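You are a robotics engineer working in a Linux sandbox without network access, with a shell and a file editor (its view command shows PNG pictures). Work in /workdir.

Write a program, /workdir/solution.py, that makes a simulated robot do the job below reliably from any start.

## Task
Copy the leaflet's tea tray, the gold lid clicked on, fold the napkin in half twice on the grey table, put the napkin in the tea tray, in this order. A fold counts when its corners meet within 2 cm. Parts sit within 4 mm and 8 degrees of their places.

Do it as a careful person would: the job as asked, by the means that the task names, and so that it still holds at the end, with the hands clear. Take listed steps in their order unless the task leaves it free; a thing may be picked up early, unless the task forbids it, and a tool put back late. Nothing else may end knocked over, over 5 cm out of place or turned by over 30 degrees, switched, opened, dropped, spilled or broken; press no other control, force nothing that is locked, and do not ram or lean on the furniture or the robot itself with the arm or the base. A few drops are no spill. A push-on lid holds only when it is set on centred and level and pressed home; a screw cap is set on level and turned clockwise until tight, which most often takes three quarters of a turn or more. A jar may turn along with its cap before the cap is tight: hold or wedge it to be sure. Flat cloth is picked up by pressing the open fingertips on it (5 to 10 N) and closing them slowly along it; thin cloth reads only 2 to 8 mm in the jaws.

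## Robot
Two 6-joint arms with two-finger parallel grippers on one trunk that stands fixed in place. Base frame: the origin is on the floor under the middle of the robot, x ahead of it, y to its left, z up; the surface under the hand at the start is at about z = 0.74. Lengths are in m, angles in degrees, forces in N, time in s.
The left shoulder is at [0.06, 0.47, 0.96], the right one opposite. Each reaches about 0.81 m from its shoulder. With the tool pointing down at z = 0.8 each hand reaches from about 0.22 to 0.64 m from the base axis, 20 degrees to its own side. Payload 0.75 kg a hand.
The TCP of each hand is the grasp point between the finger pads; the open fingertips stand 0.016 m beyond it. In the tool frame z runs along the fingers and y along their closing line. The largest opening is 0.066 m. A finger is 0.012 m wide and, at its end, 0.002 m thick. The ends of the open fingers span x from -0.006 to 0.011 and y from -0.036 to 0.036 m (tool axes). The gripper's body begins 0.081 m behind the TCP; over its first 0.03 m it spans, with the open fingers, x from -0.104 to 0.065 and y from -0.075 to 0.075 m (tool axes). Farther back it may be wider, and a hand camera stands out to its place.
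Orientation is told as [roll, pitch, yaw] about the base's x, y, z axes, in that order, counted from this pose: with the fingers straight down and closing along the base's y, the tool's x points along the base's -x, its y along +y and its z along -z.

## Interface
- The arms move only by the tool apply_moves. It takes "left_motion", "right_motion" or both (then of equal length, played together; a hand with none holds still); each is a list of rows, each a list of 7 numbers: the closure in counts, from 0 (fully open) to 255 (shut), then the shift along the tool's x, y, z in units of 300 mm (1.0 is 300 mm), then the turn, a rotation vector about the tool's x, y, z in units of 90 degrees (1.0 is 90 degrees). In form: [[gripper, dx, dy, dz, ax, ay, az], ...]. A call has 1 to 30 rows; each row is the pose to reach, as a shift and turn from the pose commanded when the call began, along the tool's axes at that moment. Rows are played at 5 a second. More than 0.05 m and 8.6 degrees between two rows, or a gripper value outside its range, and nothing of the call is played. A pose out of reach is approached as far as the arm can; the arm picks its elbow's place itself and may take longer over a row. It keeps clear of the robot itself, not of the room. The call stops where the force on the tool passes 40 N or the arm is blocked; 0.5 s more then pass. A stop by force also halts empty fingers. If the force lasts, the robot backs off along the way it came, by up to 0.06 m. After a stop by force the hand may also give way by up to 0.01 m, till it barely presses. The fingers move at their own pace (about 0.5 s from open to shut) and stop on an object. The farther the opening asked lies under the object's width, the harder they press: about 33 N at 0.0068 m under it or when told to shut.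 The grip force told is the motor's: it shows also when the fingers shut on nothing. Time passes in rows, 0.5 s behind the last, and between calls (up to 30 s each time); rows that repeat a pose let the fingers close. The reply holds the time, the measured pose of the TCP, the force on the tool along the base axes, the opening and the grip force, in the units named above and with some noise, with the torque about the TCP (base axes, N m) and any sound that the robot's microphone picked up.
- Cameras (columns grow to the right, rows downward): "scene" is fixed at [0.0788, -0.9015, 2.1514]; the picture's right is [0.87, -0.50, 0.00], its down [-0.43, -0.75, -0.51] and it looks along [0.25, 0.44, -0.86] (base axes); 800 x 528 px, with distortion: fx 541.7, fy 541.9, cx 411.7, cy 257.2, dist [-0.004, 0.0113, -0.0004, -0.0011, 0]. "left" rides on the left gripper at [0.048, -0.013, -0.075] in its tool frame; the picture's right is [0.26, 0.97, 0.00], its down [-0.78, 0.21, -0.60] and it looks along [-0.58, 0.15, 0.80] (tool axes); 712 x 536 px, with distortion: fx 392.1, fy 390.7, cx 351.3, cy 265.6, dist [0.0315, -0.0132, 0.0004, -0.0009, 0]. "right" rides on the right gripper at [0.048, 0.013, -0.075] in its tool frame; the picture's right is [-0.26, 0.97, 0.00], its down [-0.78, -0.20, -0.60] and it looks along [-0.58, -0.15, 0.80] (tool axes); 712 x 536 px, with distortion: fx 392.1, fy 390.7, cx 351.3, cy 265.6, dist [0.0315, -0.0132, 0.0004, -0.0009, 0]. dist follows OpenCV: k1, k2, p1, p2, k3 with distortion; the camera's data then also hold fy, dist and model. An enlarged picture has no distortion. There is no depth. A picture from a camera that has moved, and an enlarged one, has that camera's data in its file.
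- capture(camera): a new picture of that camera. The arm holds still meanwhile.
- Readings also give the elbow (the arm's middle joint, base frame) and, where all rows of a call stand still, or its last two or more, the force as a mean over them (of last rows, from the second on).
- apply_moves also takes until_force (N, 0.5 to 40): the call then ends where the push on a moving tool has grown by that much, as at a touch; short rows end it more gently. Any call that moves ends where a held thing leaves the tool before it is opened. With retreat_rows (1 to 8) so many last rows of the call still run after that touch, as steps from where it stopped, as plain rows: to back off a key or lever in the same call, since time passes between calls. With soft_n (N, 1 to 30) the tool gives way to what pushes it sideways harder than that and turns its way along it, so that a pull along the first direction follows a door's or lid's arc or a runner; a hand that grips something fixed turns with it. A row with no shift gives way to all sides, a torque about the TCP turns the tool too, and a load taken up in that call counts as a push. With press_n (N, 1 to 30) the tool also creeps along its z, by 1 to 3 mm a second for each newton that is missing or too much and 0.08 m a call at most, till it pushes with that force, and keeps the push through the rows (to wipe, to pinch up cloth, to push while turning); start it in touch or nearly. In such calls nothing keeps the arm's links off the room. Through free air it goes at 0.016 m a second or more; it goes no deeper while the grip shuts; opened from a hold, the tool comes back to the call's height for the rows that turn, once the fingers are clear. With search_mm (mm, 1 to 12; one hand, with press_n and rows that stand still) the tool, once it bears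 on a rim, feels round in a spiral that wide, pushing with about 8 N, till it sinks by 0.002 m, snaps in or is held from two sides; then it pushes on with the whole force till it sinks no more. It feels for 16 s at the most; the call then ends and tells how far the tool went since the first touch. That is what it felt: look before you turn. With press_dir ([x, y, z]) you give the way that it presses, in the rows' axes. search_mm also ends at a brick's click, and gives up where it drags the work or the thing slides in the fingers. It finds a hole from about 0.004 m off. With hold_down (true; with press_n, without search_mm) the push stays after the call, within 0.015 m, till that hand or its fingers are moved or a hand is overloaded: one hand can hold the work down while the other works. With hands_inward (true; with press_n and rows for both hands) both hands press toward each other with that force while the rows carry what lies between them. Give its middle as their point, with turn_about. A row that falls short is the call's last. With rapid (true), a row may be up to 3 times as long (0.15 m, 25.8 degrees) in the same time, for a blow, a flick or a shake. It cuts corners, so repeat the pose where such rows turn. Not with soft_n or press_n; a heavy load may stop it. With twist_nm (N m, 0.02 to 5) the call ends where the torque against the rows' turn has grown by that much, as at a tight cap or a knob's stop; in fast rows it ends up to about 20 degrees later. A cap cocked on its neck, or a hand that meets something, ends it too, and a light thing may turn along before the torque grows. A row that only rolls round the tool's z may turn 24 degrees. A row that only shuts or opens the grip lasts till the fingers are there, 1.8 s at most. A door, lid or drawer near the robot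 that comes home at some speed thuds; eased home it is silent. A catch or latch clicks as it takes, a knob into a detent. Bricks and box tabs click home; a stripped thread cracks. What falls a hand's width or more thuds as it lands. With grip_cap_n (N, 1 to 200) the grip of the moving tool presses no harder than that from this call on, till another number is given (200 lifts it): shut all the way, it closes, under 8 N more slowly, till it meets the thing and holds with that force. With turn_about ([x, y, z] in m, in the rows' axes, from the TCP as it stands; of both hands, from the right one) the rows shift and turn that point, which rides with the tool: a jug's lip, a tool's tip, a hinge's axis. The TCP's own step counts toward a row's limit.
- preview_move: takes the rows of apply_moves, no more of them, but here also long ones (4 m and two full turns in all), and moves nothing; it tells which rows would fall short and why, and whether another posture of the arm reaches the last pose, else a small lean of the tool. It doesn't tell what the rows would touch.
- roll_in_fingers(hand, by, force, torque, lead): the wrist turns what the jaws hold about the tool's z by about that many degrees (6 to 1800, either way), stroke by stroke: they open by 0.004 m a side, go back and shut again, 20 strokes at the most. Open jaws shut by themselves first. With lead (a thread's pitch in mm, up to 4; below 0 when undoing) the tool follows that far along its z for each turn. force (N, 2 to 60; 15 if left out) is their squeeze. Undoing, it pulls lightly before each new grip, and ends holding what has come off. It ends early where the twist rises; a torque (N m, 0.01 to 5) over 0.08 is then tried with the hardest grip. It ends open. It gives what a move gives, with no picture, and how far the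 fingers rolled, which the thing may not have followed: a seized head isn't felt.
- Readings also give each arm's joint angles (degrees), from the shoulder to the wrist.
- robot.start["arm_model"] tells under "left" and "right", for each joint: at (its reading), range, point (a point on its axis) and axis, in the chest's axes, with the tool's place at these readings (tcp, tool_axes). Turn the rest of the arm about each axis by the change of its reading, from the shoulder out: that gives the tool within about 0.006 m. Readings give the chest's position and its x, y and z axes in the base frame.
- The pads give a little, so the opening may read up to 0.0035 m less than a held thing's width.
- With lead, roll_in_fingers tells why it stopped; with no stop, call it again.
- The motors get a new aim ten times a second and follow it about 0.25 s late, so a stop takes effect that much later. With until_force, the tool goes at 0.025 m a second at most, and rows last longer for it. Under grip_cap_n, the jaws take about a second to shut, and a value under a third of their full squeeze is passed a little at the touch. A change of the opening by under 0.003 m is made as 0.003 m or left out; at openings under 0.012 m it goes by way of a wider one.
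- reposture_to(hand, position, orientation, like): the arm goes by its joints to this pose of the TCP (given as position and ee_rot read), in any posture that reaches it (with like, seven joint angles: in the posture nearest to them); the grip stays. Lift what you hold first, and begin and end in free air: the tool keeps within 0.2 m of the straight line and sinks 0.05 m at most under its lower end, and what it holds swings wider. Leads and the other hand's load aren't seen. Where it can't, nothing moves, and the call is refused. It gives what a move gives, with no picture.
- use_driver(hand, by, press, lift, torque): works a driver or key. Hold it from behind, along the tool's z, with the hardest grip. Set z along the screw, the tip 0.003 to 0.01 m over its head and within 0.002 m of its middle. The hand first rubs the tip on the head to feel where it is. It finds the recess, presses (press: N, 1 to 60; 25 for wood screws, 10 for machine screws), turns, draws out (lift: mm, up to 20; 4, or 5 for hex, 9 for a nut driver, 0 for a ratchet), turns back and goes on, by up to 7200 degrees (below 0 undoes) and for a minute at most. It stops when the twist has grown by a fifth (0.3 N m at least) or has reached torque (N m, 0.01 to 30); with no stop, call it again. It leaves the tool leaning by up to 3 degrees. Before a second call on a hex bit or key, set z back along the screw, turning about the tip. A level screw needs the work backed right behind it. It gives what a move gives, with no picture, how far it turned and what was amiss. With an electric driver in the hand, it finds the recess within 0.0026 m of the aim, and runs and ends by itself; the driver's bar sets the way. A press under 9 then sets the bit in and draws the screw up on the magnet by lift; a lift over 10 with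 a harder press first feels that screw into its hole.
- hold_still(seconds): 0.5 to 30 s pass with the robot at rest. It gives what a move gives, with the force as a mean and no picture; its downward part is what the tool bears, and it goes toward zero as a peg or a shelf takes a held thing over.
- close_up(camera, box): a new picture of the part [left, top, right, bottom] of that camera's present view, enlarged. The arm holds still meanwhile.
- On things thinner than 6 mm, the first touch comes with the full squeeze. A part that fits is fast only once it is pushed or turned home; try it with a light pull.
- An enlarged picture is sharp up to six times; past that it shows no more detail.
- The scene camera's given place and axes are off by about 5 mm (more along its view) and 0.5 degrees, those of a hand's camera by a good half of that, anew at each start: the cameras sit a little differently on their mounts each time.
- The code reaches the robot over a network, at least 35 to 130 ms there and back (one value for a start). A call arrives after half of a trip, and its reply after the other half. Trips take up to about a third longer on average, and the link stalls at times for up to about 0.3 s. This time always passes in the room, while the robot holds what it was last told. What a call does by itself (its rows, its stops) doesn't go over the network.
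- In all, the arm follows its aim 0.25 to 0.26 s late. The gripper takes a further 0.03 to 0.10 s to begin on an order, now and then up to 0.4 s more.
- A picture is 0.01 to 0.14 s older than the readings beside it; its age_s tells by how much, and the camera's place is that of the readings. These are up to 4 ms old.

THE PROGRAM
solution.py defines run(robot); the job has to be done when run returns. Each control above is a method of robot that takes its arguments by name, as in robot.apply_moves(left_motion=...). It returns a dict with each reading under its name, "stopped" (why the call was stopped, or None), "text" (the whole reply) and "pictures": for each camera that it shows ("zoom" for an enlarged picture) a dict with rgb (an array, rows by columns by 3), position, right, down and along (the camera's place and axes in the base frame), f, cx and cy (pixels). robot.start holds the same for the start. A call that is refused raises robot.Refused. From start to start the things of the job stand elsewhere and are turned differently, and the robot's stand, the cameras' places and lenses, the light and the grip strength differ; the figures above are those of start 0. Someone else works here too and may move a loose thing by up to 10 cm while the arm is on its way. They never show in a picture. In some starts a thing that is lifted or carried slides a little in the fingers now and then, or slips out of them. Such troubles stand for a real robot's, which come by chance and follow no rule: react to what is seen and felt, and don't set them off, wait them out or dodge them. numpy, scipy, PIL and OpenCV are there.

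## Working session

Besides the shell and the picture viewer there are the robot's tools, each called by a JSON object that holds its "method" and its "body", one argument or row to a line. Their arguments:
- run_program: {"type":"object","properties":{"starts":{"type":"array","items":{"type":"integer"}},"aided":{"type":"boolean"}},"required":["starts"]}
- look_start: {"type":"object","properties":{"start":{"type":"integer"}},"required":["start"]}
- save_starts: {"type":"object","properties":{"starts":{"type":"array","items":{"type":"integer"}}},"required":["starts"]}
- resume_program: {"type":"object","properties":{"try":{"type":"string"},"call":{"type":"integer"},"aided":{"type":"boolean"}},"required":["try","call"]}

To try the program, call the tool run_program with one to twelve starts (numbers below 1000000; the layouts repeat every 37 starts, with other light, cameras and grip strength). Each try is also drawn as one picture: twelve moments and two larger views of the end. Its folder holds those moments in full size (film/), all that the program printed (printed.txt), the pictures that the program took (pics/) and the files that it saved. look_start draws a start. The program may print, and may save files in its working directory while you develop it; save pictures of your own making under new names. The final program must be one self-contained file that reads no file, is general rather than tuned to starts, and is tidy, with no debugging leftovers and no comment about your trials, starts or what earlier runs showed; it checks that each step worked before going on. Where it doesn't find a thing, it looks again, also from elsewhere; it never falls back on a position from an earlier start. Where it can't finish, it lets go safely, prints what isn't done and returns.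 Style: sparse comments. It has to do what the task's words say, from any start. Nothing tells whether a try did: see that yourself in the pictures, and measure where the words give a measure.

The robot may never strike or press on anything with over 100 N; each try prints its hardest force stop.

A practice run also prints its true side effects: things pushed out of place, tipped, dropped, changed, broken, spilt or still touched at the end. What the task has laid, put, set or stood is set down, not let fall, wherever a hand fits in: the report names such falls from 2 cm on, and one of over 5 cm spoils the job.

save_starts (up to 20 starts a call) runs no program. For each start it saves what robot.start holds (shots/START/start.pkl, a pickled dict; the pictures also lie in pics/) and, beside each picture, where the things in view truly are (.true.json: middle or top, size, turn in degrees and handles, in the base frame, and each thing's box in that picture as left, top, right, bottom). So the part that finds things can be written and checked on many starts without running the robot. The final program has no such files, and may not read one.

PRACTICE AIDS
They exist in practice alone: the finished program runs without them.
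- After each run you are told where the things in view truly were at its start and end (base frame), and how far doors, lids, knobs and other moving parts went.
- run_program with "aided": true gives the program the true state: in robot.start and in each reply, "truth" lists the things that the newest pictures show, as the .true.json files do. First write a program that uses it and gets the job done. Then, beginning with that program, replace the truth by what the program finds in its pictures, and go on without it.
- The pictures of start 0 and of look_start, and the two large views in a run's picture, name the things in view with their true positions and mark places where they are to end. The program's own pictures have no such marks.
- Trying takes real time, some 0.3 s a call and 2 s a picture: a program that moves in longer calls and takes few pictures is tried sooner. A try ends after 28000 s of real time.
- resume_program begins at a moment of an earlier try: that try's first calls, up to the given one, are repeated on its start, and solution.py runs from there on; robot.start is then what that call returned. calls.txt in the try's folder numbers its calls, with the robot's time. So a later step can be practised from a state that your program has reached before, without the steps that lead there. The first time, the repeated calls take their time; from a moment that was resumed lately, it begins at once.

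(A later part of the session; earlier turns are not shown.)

```bash
cd /workdir; cat src/b_see.py; cat dev/rec.py dev/util2.py; cat dev/m5.py | head -60
```

```text
class Kind:
    """A round part. In mm: its profile (radius, height), its rings (radius, height, dip toward the eye) and the height
    of the fingertips on it. Then the limits of its top's looks, as View.looks gives them, and how clearly its edges show."""

    def __init__(self, name, profile, rings, grasp, looks, clarity=1.0):
        self.name, self.looks, self.clarity = name, np.array(looks), clarity
        self.radii, self.heights = np.array(profile).T / 1000
        self.rings = np.array(rings) / 1000
        self.height, self.radius = self.heights[-1], self.radii.max()
        self.grasp = grasp / 1000
        self.width = 2 * self.radius_at(self.grasp + np.arange(0, 0.012, 0.001)).max()

    def radius_at(self, heights):
        return np.interp(heights, self.heights, self.radii)

    def depth(self, place, axis, points):
        """How deep points lie in the part; below 0 outside it."""
        offsets = points - place
        z = offsets @ axis
        r = np.sqrt(np.maximum((offsets ** 2).sum(-1) - z ** 2, 0))
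        return np.minimum(self.radius_at(z) - r, np.minimum(z, self.height - z))

    def hides(self, place, axis, points, eye, margin):
        rays = unit(eye - points)
        nearest = ((place + axis * self.height / 2 - points) * rays).sum(-1)
        steps = np.clip(nearest[:, None] + np.linspace(-0.045, 0.045, 46), 0.001, norm(eye - points)[:, None])
        return self.depth(place, axis, points[:, None] + steps[..., None] * rays[:, None]).max(1) > -margin

    def edges(self, place, axes, eye):
        axis = axes[:, 2]
        height = (eye - place) @ axis
        out = eye - place - height * axis
        u = unit(out)
        v = np.cross(axis, u)
        a = np.linspace(0, 2 * np.pi, 48, endpoint=False)[:, None]
        points = [r * (np.cos(a) * u + np.sin(a) * v) + (z - sag * np.cos(a)) * axis for r, z, sag in self.rings]
        tangents = [np.cos(a) * v - np.sin(a) * u] * len(points)
        z = np.arange(0.003, self.height - 0.003, 0.0002)
        r, slope = self.radius_at(z), (self.radius_at(z + 0.002) - self.radius_at(z - 0.002)) / 0.004
        cosine = np.clip((r + slope * (height - z)) / (norm(out) + 1e-9), -1, 1)
        run = np.cumsum(np.hypot(r * np.gradient(np.arccos(cosine)), 0.0002 * norm(unit(eye - place) @ axes[:, :2]))) // 0.003
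        keep = (np.diff(run, prepend=0) > 0) & (abs(cosine) < 1) & (abs(slope) < 0.42)
        z, r, slope, cosine = (x[keep, None] for x in (z, r, slope, cosine))
        for side in (1, -1):
            outward = cosine * u + side * np.sqrt(1 - cosine ** 2) * v
            points.append(r * outward + z * axis)
            tangents.append(axis + slope * outward)
        points, tangents = place + np.vstack(points), np.vstack(tangents)
        seen = ~self.hides(place, axis, points, eye, -0.0007)
        return points[seen], tangents[seen]


CUP = Kind("cup", [(20, 0), (21, 1), (21.5, 12), (23.3, 20), (26.6, 31), (27, 40), (26.9, 53), (26, 54)],
           [(27, 53.5, 0), (23.8, 53.6, 0.1), (21.1, 0.7, -0.4)],
           34, [(-0.38, 0.03), (-0.38, -0.03), (-1.35, 0.15), (-2.2, -0.45)])
POT = Kind("honey pot", [(20, 0), (20.9, 1), (21.2, 12), (22.7, 18), (25.8, 32), (25.1, 45), (19.5, 63), (20.7, 74), (20.3, 75)],
           [(20.9, 74.3, 0.1), (17.8, 74.7, 0.6), (20.5, 0.7, -0.4)],
           31, [(-0.04, 0.2), (-0.21, 0.03), (-1.2, 0.5), (-2.2, -0.5)], 0.78)
CADDY = Kind("caddy", [(25, 0), (25, 56), (23.3, 56.1), (23.3, 66), (22.5, 67)],
             [(23, 66, -0.6), (20.4, 67.2, 0.3), (24.9, 56, 0.3), (24.9, 0.4, -0.4)],
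             38, [(0.11, 0.44), (-0.49, -0.14), (-1.7, -0.55), (-2.2, 0)])
GOLD_LID = Kind("gold lid", [(26, 0), (25.9, 15), (25, 16)],
                [(25, 15.8, 0), (25.8, 0.2, 0.2)],
                7.5, [(-0.05, 0.45), (-1.4, -0.43), (-1.1, 0.9), (-0.7, 0.2)])
POT_LID = Kind("pot lid", [(14, 0), (14, 6.9), (22.5, 7), (22.5, 9.5), (7.1, 12.5), (7.5, 19), (7.9, 26), (5, 29)],
               [(22.8, 8.4, 0.5)],
               16, [(-0.1, 0.18), (-0.12, 0.12), (0.14, 0.9), (-0.55, 0.15)])
STRAINER = Kind("strainer", [(16.5, 0), (22.5, 25.9), (28.5, 26), (28.5, 29)],
                [(28.4, 28.9, 0), (21.6, 29, 0), (16, 0.3, -0.3)],
                21, [(-0.07, 0.16), (-0.1, 0.13), (-0.9, 0.4), (-1.25, 0.05)])
PARTS = [CUP, CUP, STRAINER, POT, CADDY, POT_LID, GOLD_LID]

TABLE_Z, TRAY_HEIGHT, SOCKET_DEPTH = 0.74, 0.018, 0.012
TRAY_TINT = np.array([0.7, 0.6, -0.5])
TRAY_HALF = np.array([0.16, 0.15])
BASIN = np.array([[-0.153, -0.143], [0.066, 0.143]])
SOCKETS = np.array([[0.113, 0.105, 0.0225], [0.113, 0.035, 0.0225], [0.113, -0.035, 0.0225], [0.113, -0.105, 0.026]])


def box_corners(low, high):
    return np.array([[low[0], low[1]], [high[0], low[1]], [high[0], high[1]], [low[0], high[1]]])


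def tray_edges(place, axes, eye):
    """The tray's outline, basin and sockets, each running with the bright wood on its left."""
    eye = axes.T @ (eye - place)
    points, tangents = [], []
    for corners, outer in ((box_corners(-TRAY_HALF, TRAY_HALF), True), (box_corners(*BASIN)[::-1], False)):
        for a, b in zip(corners, np.roll(corners, -1, 0)):
            side_shows = outer and cross(b - a, eye[:2] - a) < 0
            line = a + np.linspace(0.02, 0.98, 56)[:, None] * (b - a)
            points.append(np.c_[line, np.full(56, 0 if side_shows else TRAY_HEIGHT)])
            tangents.append(np.tile(at(unit(b - a), 0), (56, 1)))
    a = np.linspace(0, 2 * np.pi, 40, endpoint=False)
    for x, y, r in SOCKETS:
        points.append(np.c_[x + r * np.cos(a), y + r * np.sin(a), 0 * a + TRAY_HEIGHT])
        tangents.append(np.c_[np.sin(a), -np.cos(a), 0 * a])
    return place + np.vstack(points) @ axes.T, np.vstack(tangents) @ axes.T


def finger_edges(opening):
    """The fingers' outline in the tool frame, running with the finger on its right."""
    tip_back, tip_front = np.array([-1.23, -0.1, 15]), np.array([8.55, -0.1, 15])
    lines = [(tip_back, tip_front, 8, 0.15, 0.85), ([8.55, 2.27, 15], [15.73, 17.03, -20], 20, 0.04, 0.75),
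             ([-17.39, 4.37, -30], tip_back, 24, 0, 0.96)]
    points, tangents = [], []
    for side in (1, -1):
        for a, b, count, begin, end in lines:
            a, b = ((np.array(p) / 1000 + [0, opening / 2, 0]) * [1, side, 1] for p in (a, b))
            points.append(a + np.linspace(begin, end, count)[:, None] * (b - a))
            tangents.append(np.tile(unit(b - a) * side, (count, 1)))
    return np.vstack(points), np.vstack(tangents)


class Fit:
    """Where a model's edges lie in a picture, and what share of them was found there."""

    def __init__(self, place, axes, kind=None):
        self.place, self.axes, self.axis, self.kind = place, axes, axes[:, 2], kind
        self.share = self.count = self.in_view = self.score = 0


class View:
    """A picture of a hand's camera, without its distortion, placed by the arm's calibration."""

    FINGER = np.array([[-1.2, -0.1, 15], [8.6, -0.1, 15], [8.6, 2.3, 15], [14.5, 14.5, -14], [21, 29, -40], [5, 45, -60],
                       [-28.2, 7.4, -60]]) / 1000

    def __init__(self, picture, arm):
        self.arm, self.joints, self.opening = arm, arm.joints(), arm.read("opening")
        self.f, self.centre = picture["f"], np.array([picture["cx"], picture["cy"]])
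        lens = np.array([[self.f, 0, picture["cx"]], [0, self.f, picture["cy"]], [0, 0, 1]])
        given = lens * [[1, 1, 1], [1, picture.get("fy", self.f) / self.f, 1], [1, 1, 1]]
        size = picture["rgb"].shape[1::-1]
        maps = cv2.initUndistortRectifyMap(given, np.array(picture.get("dist", [0] * 5), float), None, lens, size, cv2.CV_32FC1)
        rgb = cv2.remap(picture["rgb"], *maps, cv2.INTER_CUBIC, borderMode=cv2.BORDER_REPLICATE)
        self.rgb = cv2.GaussianBlur(rgb.astype(np.float32), (0, 0), 0.8)
        self.update()

    def update(self):
        self.tool = forward(self.arm.side, self.joints + self.arm.bias)
        self.eye, self.axes = compose(self.tool, self.arm.camera)
        hidden = np.zeros(self.rgb.shape[:2], np.uint8)
        for side in (1, -1):
            corners = (self.FINGER + [0, self.opening / 2, 0]) * [1, side, 1]
            cv2.fillPoly(hidden, [np.round(self.project(self.tool[0] + corners @ self.tool[1].T)).astype(np.int32)], 1)
        self.clear = cv2.dilate(hidden, np.ones((9, 9), np.uint8)) == 0
        self.clear[:3] = self.clear[-3:] = self.clear[:, :3] = self.clear[:, -3:] = False

    def project(self, points):
        local = (points - self.eye) @ self.axes
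        return np.clip(local[..., :2] / np.maximum(local[..., 2:], 0.003) * self.f + self.centre, -9000, 9000)

    def sample(self, pixels):
        flat = pixels.reshape(len(pixels), -1, 2).astype(np.float32)
        return cv2.remap(self.rgb, flat, None, cv2.INTER_LINEAR, borderMode=cv2.BORDER_REPLICATE).reshape(*pixels.shape[:-1], 3)

    def shows(self, pixels):
        spots = np.clip(np.round(pixels).astype(int), 0, np.array(self.clear.shape[::-1]) - 1)
        return self.clear[spots[..., 1], spots[..., 0]]

    def unhidden(self, points, things, margin=0.002):
        seen = self.shows(self.project(points))
        for thing in things:
            if seen.any():
                seen[seen] = ~thing.kind.hides(thing.place, thing.axis, points[seen], self.eye, margin)
        return seen

    def steps_across(self, pixels, normals, reach, tint):
        """Edge strength (0 to 1) at half-pixel steps along the normals, and each peak's exact offset."""
        offsets = np.arange(-2 * reach - 3, 2 * reach + 4) / 2
        spots = pixels[:, None] + offsets[:, None] * normals[:, None]
        along = normals[:, None, ::-1] * [1, -1]
        before, after = self.sample(spots - 1.5 * along), self.sample(spots + 1.5 * along)
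        colours = (before + after + self.sample(spots)) / 3
        change = colours[:, 4:] - colours[:, :-4]
        size = norm(change) if tint is None else np.maximum(change @ tint, 0)
        left, middle, right = size[:, :-2], size[:, 1:-1], size[:, 2:]
        peak = (middle >= left) & (middle > right) & self.shows(spots[:, 3:-3])
        contrast = np.maximum(middle - 0.8 * norm(after - before)[:, 3:-3], 0) / (colours[:, 3:-3].mean(2) + 60)
        exact = offsets[3:-3] + 0.25 * (left - right) / np.minimum(left - 2 * middle + right, -1e-6)
        return peak * contrast ** 2 / (contrast ** 2 + 0.045 ** 2), exact

    def fit(self, edges, place, axes, spread, things=(), tint=None, pivot=0.0):
        """Lays a model's edges on the picture's: a random search within the spread (3 shifts, 3 turns), then least squares."""
        spread, change = np.array(spread, float), np.zeros(6)
        middle = place + pivot * axes[:, 2]
        draws = np.random.default_rng(0).normal(size=(2500, 6)) * spread
        draws[0] = 0
        for scale in (1, 0.5, 0.25, 0.1, 0, 0, 0, 0):
            rotation = turn(change[3:])
            fit = Fit(middle + change[:3] + rotation @ (place - middle), rotation @ axes)
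            points, tangents = edges(fit.place, fit.axes, self.eye)
            seen = self.unhidden(points, things)
            if seen.sum() < 12:
                return fit
            points, tangents = points[seen], tangents[seen]
            pixels = self.project(points)
            normals = unit(self.project(points + 1e-4 * tangents) - pixels)[:, ::-1] * [1, -1]
            moves = [*np.eye(3), *(np.cross(e, points - middle - change[:3]) for e in np.eye(3))]
            slopes = np.array([((self.project(points + 1e-5 * m) - pixels) * normals).sum(1) for m in moves]).T / 1e-5
            if scale:
                shifts = (scale * draws @ slopes.T).astype(np.float32)
                reach = int(min(2.5 * shifts.std(0).max(), 90)) + 3
                strength = self.steps_across(pixels, normals, reach, tint)[0]
                slack = max(0.22 * shifts.std(), 0.7)
                soft = strength.copy()
                for k in range(1, int(4 * slack) + 1):
                    near = strength * np.exp(-(k / 2 / slack) ** 2 / 2)
                    soft[:, k:] = np.maximum(soft[:, k:], near[:, :-k])
                    soft[:, :-k] = np.maximum(soft[:, :-k], near[:, k:])
                soft[:, [0, -1]] = 0
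                scores = soft[np.arange(len(points)), np.clip(np.round(2 * (shifts + reach)).astype(int), 0, 4 * reach)].mean(1)
                change += scale * draws[np.argmax(scores - 0.006 * (((change + scale * draws) / (spread + 1e-9)) ** 2).sum(1))]
            else:
                strength, exact = self.steps_across(pixels, normals, 3, tint)
                best = np.arange(len(points)), np.argmax(strength * np.exp(-(np.arange(-6, 7) / 5) ** 2), 1)
                strength, misses = strength[best], np.clip(exact[best], -4, 4)
                weights = 0.5 * strength / (1 + (misses / 0.8) ** 2)
                prior = np.diag(1 / (spread + 1e-6) ** 2)
                change += np.linalg.solve(slopes.T * weights @ slopes + prior, slopes.T @ (weights * misses) - prior @ change)
        fit.share, fit.count, fit.in_view = np.mean(strength * np.exp(-(misses / 1.5) ** 2)), len(points), seen.mean()
        return fit

    def fit_part(self, kind, place, axis, spread, things=()):
        fit = self.fit(kind.edges, place, axes_about(axis), spread, things, pivot=kind.rings[0][1])
        fit.kind, fit.share = kind, fit.share / kind.clarity
        return fit

    def fit_tray(self, place, axes, spread, things=()):
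        return self.fit(tray_edges, place, axes, spread, things, TRAY_TINT)

    def fit_camera(self):
        """The camera's pose in the tool frame, from where the open fingers lie in the picture."""
        points, tangents = finger_edges(self.opening)
        self.clear[3:-3, 3:-3] = True
        fits = [self.fit(lambda place, axes, eye: (place + points @ axes.T, tangents @ axes.T), *self.tool,
                         [shift] * 3 + [0.004] * 3, tint=np.full(3, 0.6), pivot=-0.075) for shift in (0.003, 0.0045, 0.006, 0.008)]
        fit = next(fit for fit in fits if fit.share > max(other.share for other in fits) - 0.04)
        return relative((fit.place, fit.axes), (self.eye, self.axes)), fit.share

    def from_above(self, z, low, high, cell):
        """The picture laid on a level plane: the plane's points, their colours and which of them show."""
        x, y = np.meshgrid(np.arange(low[0], high[0], cell), np.arange(low[1], high[1], cell))
        points = np.dstack([x, y, np.full_like(x, z)])
        pixels = self.project(points)
        return points, self.sample(pixels), self.shows(pixels)

    def likely_places(self, outlines, z, low, high, cell, blur, count):
        """Where on a level plane the picture's edges best follow one of the outlines (points and tangents about 0)."""
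        border = max(abs(points).max() for points, _ in outlines) + cell
        points, colours, shown = self.from_above(z, np.subtract(low, border), np.add(high, border), cell)
        gy, gx = np.gradient(np.log(colours + 40), axis=(0, 1))
        energy = (gx ** 2 + gy ** 2).sum(2) + 0.025 ** 2
< truncated lines 257-275 >
... rings = [(np.c_[np.cos(a), np.sin(a)] * radius * scale, np.c_[-np.sin(a), np.cos(a)]) for scale in (0.88, 0.94, 1, 1.06)]
        return [p - height * UP for p, _ in self.likely_places(rings, z + height, low, high, 0.0015, 0.001, count)]

    def note_grey(self):
        """Keeps the table's colour, as this camera shows it."""
        _, colours, shown = self.from_above(TABLE_Z, (0.31, -0.42), (0.66, 0.52), 0.004)
        colours = colours[shown & (np.ptp(colours, axis=2) < 0.3 * colours.max(2)) & (colours.min(2) > 60)]
        if len(colours) > 900:
            self.arm.greys.append(np.median(colours, 0))
            self.arm.grey = np.median(self.arm.greys, 0)

    def colours_on(self, fit, radii, height):
        a, r = (g.ravel()[:, None] for g in np.meshgrid(np.linspace(0, 6.1, 30), radii))
        pixels = self.project(fit.place + r * (np.cos(a) * fit.axes[:, 0] + np.sin(a) * fit.axes[:, 1]) + height * fit.axis)
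        pixels = pixels[self.shows(pixels)]
        return self.sample(pixels) if len(pixels) else np.zeros((1, 3))

    def looks(self, kind, fit):
        """The top's log red/green, blue/green and brightness against the table, and its darkest tenth against its rim."""
        radius, height, _ = kind.rings[0]
        top, rim = self.colours_on(fit, radius * np.linspace(0.15, 0.7, 5), height), self.colours_on(fit, [radius - 0.0014], height)
        red, green, blue = np.log((np.median(top, 0) + 5) / (self.arm.grey + 5))
        return np.array([red - green, blue - green, green, np.log((np.percentile(top.mean(1), 10) + 5) / (np.median(rim.mean(1)) + 5))])

    def resembles(self, kind, fit):
        looks = self.looks(kind, fit)
        return bool(np.all((looks > kind.looks[:, 0]) & (looks < kind.looks[:, 1])))

    def find_parts(self, kinds, low, high, z, doubt, things=(), known=()):
        """The upright parts within an area, best first; doubt is how far the camera's tilt may be off."""
        found = []
        for kind in kinds:
            expected = [at(thing.place, z) for thing in known if thing.kind is kind and np.all((thing.place[:2] > low) & (thing.place[:2] < high))]
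            for place in expected + self.likely_parts(kind, low, high, z, 3 + int(9 * norm(np.subtract(high, low)))):
                if self.resembles_roughly(kind, place):
                    depth = 0.003 + 0.7 * doubt * norm(place - self.eye) + 0.004 * (z > TABLE_Z)
                    fit = self.fit_part(kind, place, UP, [0.004, 0.004, depth, doubt, doubt, 0], things)
                    fit.score = fit.share + 0.0008 * fit.count - 0.02 * ((fit.place[2] - z) / depth) ** 2
                    if fit.share > 0.52 and fit.score > 0.57 and fit.in_view > 0.55 and self.resembles(kind, fit):
                        found.append(fit)
        kept = []
        for fit in sorted(found, key=lambda fit: -fit.score):
            top = fit.place + fit.kind.rings[0][1] * fit.axis
            if all(norm(np.cross(unit(top - self.eye), other.place + other.kind.rings[0][1] * other.axis - self.eye)) > 0.025 for other in kept):
                kept.append(fit)
        return kept

    def resembles_roughly(self, kind, place):
        looks = self.looks(kind, Fit(place, np.eye(3)))[:2]
        return np.all((looks > kind.looks[:2, 0] - 0.1) & (looks < kind.looks[:2, 1] + 0.1))

    def find_tray(self, doubt):
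        yaws = np.radians(np.arange(-24, 25, 6))
        outlines = [tray_edges(np.zeros(3), about_z(yaw), UP) for yaw in yaws]
        spread = [0.008, 0.008, 0.3 * doubt, doubt, doubt, 0.04]
        fits = [self.fit_tray(at(place, TABLE_Z), about_z(yaws[i]), spread)
                for place, i in self.likely_places(outlines, TABLE_Z + TRAY_HEIGHT, (0.3, -0.7), (0.7, 0), 0.003, 0.005, 5)]
        return max(fits, key=lambda fit: (fit.share - 0.4) * fit.count, default=None)


class Thing:
    """A part or the tray at one resting place, with every look that the hands have had at it there."""

    def __init__(self, kind, z=TABLE_Z):
        self.kind, self.z, self.looks = kind, z, []
        self.mark = np.array([0, 0, kind.rings[0][1] if kind else TRAY_HEIGHT])
        self.place, self.axes, self.axis = np.zeros(3), np.eye(3), UP

    def seen(self, view, fit):
        self.looks.append((view.arm, view.joints, relative(view.tool, (fit.place + fit.axes @ self.mark, fit.axes))))
        self.place, self.axes, self.axis = fit.place, fit.axes, fit.axis

    def last_seen(self):
        """Its pose by the last look alone: right for that hand, near where it looked from."""
        arm, joints, local = self.looks[-1]
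        place, axes = compose(forward(arm.side, joints + arm.bias), local)
        return place - (axes @ self.mark if self.kind is None else self.mark), axes


def calibrate(arms, things):
    """Finds the joints' offsets with which all looks at each thing agree and put it level at its known height."""
    things = [thing for thing in things if thing.looks]
    for sweep in range(4):
        size = 12 + 3 * len(things)
        normal, pull = np.diag([1 / BIAS_SPREAD ** 2] * 12 + [1e-3] * (size - 12)), np.zeros(size)
        pull[:12] = -np.concatenate([arm.bias for arm in arms]) / BIAS_SPREAD ** 2
        for k, thing in enumerate(things):
            yaw = np.arctan2(thing.axes[1, 0], thing.axes[0, 0])
            for arm, joints, local in thing.looks:
                tool = forward(arm.side, joints + arm.bias)
                (place, axes), (eye, _) = compose(tool, local), compose(tool, arm.camera)
                points, pivots = joint_axes(arm.side, joints + arm.bias)
                slopes, first = np.zeros((6, size)), 6 * arms.index(arm)
                slopes[:, first:first + 6] = np.c_[np.cross(pivots, place - points), pivots].T
                slopes[[0, 1, 5], 12 + 3 * k + np.arange(3)] = -1
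                miss = np.r_[place - at(thing.place, thing.z + thing.mark[2]), turn_vector(axes @ about_z(-yaw))]
                distance, ray = norm(place - eye), unit(place - eye)
                across = 0.001 + 0.005 * distance
                weights = np.zeros((6, 6))
                weights[:3, :3] = np.linalg.inv(across ** 2 * np.eye(3) + np.outer(ray, ray) * (0.05 * distance ** 2) ** 2 * bool(thing.kind))
                weights[3:, 3:] = np.eye(3) / 0.007 ** 2 * (thing.kind is None)
                weights /= 1 + (miss @ weights @ miss / 12 if sweep else 0)
                normal += slopes.T @ weights @ slopes
                pull -= slopes.T @ weights @ miss
        change = np.linalg.solve(normal, pull)
        for i, arm in enumerate(arms):
            arm.bias = arm.bias + change[6 * i:6 * i + 6]
        for thing, (x, y, yaw) in zip(things, change[12:].reshape(-1, 3)):
            thing.place, thing.axis = at(thing.place[:2] + [x, y], thing.z), UP
            thing.axes = about_z(np.arctan2(thing.axes[1, 0], thing.axes[0, 0]) + yaw)


import pickle, traceback
def LOG(*a): print(*a)
class Recorder:
    def __init__(s,robot):
        s.r=robot; s.start=robot.start; s.Refused=robot.Refused; s.last=dict(robot.start); s.log=[]; s.truth=robot.start.get('truth'); s.n=0; s.bench=None
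        s.add('start',{},robot.start)
    def add(s,name,kw,r):
        d=dict(r); d['pictures']={c:dict(p,rgb=cv2.imencode('.png',p['rgb'])[1].tobytes()) for c,p in (r.get('pictures') or {}).items()}
        if s.bench: d['arms']={a.side:(a.bias.copy(),a.camera,a.grey,a.held and (a.held.kind.name,a.held.local)) for a in s.bench.arms}
        d['n']=s.n
        s.log.append((name,kw,d,{k:v for k,v in s.last.items() if k not in('pictures','text','truth','arm_model')}))
    def __getattr__(s,name):
        def f(**kw):
            s.n+=1
            r=getattr(s.r,name)(**kw); s.add(name,kw,r)
            if 'left_position' in r: s.last=r
            if r.get('truth'): s.truth=r['truth']
            if r.get('stopped'): LOG('   call',s.n,'STOPPED',r['stopped'])
            for x in r.get('text','').split('\n'):
                if 'out of reach' in x or 'leant' in x: LOG('   call',s.n,'SHORT',x)
            for k in r:
                if 'sound' in k or 'heard' in k: LOG('   call',s.n,k,r[k])
            return r
        return f
    def mark(s,tag,data): s.log.append(('mark',tag,{'data':data},{}))
    def save(s): pickle.dump(s.log,open('log.pkl','wb'))
def run(robot):
    global LOG
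    rec=Recorder(robot); out=open('log.txt','w')
    def LOG(*a): print('[%d %.0f]'%(rec.n,rec.last['time']),*a,file=out,flush=True)
    try: main(rec)
    except Exception: LOG(traceback.format_exc()); print(traceback.format_exc()[-600:])
    finally: rec.save()

def truth(robot,name): return [t for t in robot.truth if t['name']==name]
def zoom_at(robot,P,half):
    p=robot.start['pictures']['scene']; q=np.array([p['right'],p['down'],p['along']])@(np.array(P)-p['position'])
    c=q[:2]/q[2]*p['f']+[p['cx'],p['cy']]; h=max(half/q[2]*p['f'],44)
    c=np.clip(c,[1.5*h,h],[800-1.5*h,528-h])
    return robot.close_up(camera='scene',box=[int(c[0]-1.5*h),int(c[1]-h),int(c[0]+1.5*h),int(c[1]+h)])
LAYOUTS={0: [0.337, 0.706, 0.357, -0.218], 1: [0.383, 0.282, 0.285, -0.044], 2: [0.38, 0.452, 0.287, -0.018], 3: [0.279, 0.757, 0.284, -0.046], 4: [0.343, 0.239, 0.342, -0.083], 5: [0.309, 0.173, 0.34, -0.089], 6: [0.373, 0.188, 0.339, -0.097], 7: [0.354, 0.223, 0.284, -0.049], 8: [0.399, 0.237, 0.283, -0.051], 9: [0.244, 0.777, 0.283, -0.054], 10: [0.37, 0.194, 0.347, -0.059], 11: [0.317, 0.157, 0.268, -0.109], 12: [0.338, 0.34, 0.348, -0.044], 13: [0.395, 0.221, 0.348, -0.051], 14: [0.339, 0.701, 0.418, -0.235], 15: [0.345, 0.694, 0.267, -0.111], 16: [0.341, 0.7, 0.318, -0.153], 17: [0.318, 0.726, 0.333, -0.118], 18: [0.359, 0.214, 0.285, -0.041], 19: [0.46, 0.352, 0.339, -0.098], 20: [0.416, 0.328, 0.287, -0.024], 21: [0.352, 0.274, 0.346, -0.061], 22: [0.334, 0.252, 0.337, -0.104], 23: [0.359, 0.213, 0.344, -0.078], 24: [0.406, 0.316, 0.349, -0.041], 25: [0.398, 0.306, 0.35, -0.033], 26: [0.377, 0.179, 0.333, -0.116], 27: [0.365, 0.204, 0.33, -0.127], 28: [0.372, 0.191, 0.267, -0.111], 29: [0.357, 0.217, 0.344, -0.072], 30: [0.334, 0.253, 0.339, -0.095], 31: [0.381, 0.17, 0.324, -0.141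], 32: [0.392, 0.359, 0.347, -0.054], 33: [0.343, 0.694, 0.392, -0.244], 34: [0.359, 0.288, 0.287, -0.028], 35: [0.286, 0.752, 0.279, -0.074], 36: [0.364, 0.205, 0.274, -0.091]}
def which(robot): return min(LAYOUTS,key=lambda i:norm(np.array(robot.start['left_position'][:2]+robot.start['right_position'][:2])-LAYOUTS[i]))
SC12={12: (-0.3769, 1.0848), 49: (0.3934, -0.9767), 86: (-0.6427, 0.8131), 123: (0.0127, -1.225), 160: (-0.4568, 0.7088), 197: (0.0865, -1.0333), 234: (0.0844, -0.0973), 271: (0.0328, 0.0136), 308: (0.1175, -0.895), 345: (0.2874, -0.9891), 382: (0.1424, -0.6385), 419: (-0.1519, -0.9445)}
def variant(robot):
    if 'KK' in globals(): return KK
    p=robot.start['pictures'].get('scene',{'position':[0,0]})['position'][:2]; v=list(SC12.values())
    return min(range(len(v)),key=lambda i:norm(np.subtract(p,v[i])))
def spread(robot):
    k=own(robot); return None if k is None else int(1000*norm(k[:,None]-k).max())

def own(robot):
    t=truth(robot,'napkin'); return np.array(t[0]['own_corners']) if t and 'own_corners' in t[0] else None
ROBOT=[None]
def GAPS(tag):
    robot=ROBOT[0]; t=truth(robot,'napkin') if robot.truth else None
    if t and 'own_corners' in t[0]:
        k=np.array(t[0]['own_corners'])*1000; LOG(tag,'GAPS',str([(k[j]-k[i]).round().astype(int).tolist() for i,j in((0,3),(1,2),(0,1),(3,2))]).replace(', ',','),'S',int(norm(k[:,None]-k).max()),'top',t[0].get('top_z'))
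    else: LOG(tag)
def prepare(robot):
    b=Bench(robot); robot.bench=b; ROBOT[0]=robot; b.survey()
    b.park(b.right)
    b.travel(b.left,b.view_pose(b.left,at((.38,-.12),.74),.33,-10)); v=b.left.look(); f=v.fit_tray(b.tray.place,b.tray.axes,[.012,.012,.006,.02,.02,.03])
    if f.share>.48 and f.count>80: b.tray.seen(v,f); b.calibrate()
    LOG('left sees tray',round(f.share,2),f.count)
    return b
def M():
    k=own(ROBOT[0]) if ROBOT[0].truth else None
    return 4 if k is None else 500*(k[3,0]-k[0,0]+k[2,0]-k[1,0])
V=dict(li=.016,dl=.006,dr=.001,F=9,H=.033,lt=10,rt=10,stand=.038,gap=.02,wx=.086,push=.014,drag=.04,keep=0,drag1=0,h1=.005,wipe=.018,m=-1,mode='P',back=0,h2=.009); V['in']=.008
import os
exec(open('/workdir/dev/lab.py').read()); exec(open('/workdir/dev/mock.py').read()); exec(open('/workdir/dev/util2.py').read())
exec(compile(open('/workdir/src/f_run.py').read().replace('def run(','def whole('),'f_run','exec'))
exec(compile(open('/workdir/dev/%s.py'%sys.argv[2]).read(),sys.argv[2],'exec'))
if 'K' in os.environ: KK=int(os.environ['K'])
m=Mock(int(sys.argv[1])); t0=time.time(); m.truth=None
def LOG(*a):
    if not (os.environ.get('Q') and str(a[0]).startswith(' ')): print('[%d %.0f]'%(m.n,m.t),*a)
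_grip=m.grip
def grip(h,g):
    _grip(h,g)
    if CL[0]: m.op[h]=max(m.op[h],.002)
m.grip=grip; CL=[0]
def rect(c,hx,hy,z=.741): m.nap=np.c_[np.array(c)+box_corners([-hx,-hy],[hx,hy]),[z]*4]
def wrap(name,before=None,after=None):
    f=getattr(Napkin,name)
    def g(s,*a,**k):
        if before: before(s)
        r=f(s,*a,**k)
        if after: after(s)
        return r
    setattr(Napkin,name,g)
wrap('fold_once',lambda s:CL.__setitem__(0,1),lambda s:rect(s.middle,.086,.1715))
wrap("see_square",lambda s:rect([s.middle[0],s.middle[1]],.086,.086))
wrap('carry_over',None,lambda s:(rect(m.tray[:2]+[-.04,0],.086,.086,.75),setattr(m,'in_tray',1)))
_cb=cloth_before_fingers
def cloth_before_fingers(v,o): return _cb(v,o) if len(o)==2 else np.array([9,9,0,0,0,0,0])/1000
_di=Arm.drawn_in
def di(s,p,ax):
    q=_di(s,p,ax)
    if norm(q[0]-p)>.004: print('DRAWN IN',s.side,m.n,(p*1000).round(),round(norm(q[0]-p)*1000))
    return q
Arm.drawn_in=di
def _box(x,y,z,d=.008): return np.stack(np.meshgrid(*[np.linspace(a,b,2+int((b-a)/d)) for a,b in(x,y,z)]),-1).reshape(-1,3)
_body=np.vstack([_box((-.028,.028),(-.075,.075),(-.111,-.075)),_box((-.104,-.02),(-.022,.022),(-.16,-.1)),_box((.03,.065),(-.025,.025),(-.09,-.06)),_box((-.03,.03),(-.035,.035),(-.21,-.11))])
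from scipy.spatial import cKDTree
_go=m.go; low=[1,0]; near=[1,0]
def go2(h,pose):
    _go(h,pose); P=[]
    for k in('left','right'):
        t=m.tool(k); P.append(t[0]+np.vstack([_body,hand_points(m.op[k])[:108]])@t[1].T)
    d=cKDTree(P[0]).query(P[1])[0].min() if norm(P[0].mean(0)-P[1].mean(0))<.35 else 1
    if d<.015 and (m.n!=low[1] or d<low[0]-.004): print('HANDGAP',m.n,round(d*1000)); low[:]=d,m.n
    if CL[0]:
        Q=P[h=='right']; T=[]
        for k,p,R in m.parts: x=Thing(k); x.place=p; T.append(x)
        d=clearance(Q,T)
        if d<.008 and (m.n!=near[1] or d<near[0]-.003): print('PARTGAP',h,m.n,round(d*1000)); near[:]=d,m.n
    if np.degrees(m.q[h][4])<3: print('Q5',h,m.n,np.degrees(m.q[h]).round())
m.go=go2
main(m)
print('real',round(time.time()-t0),'sim',round(m.t),'calls',m.n,[(k.name,((p-m.tray)*1000).round().tolist()) for k,p,R in m.parts] if not os.environ.get('Q') else '')
```

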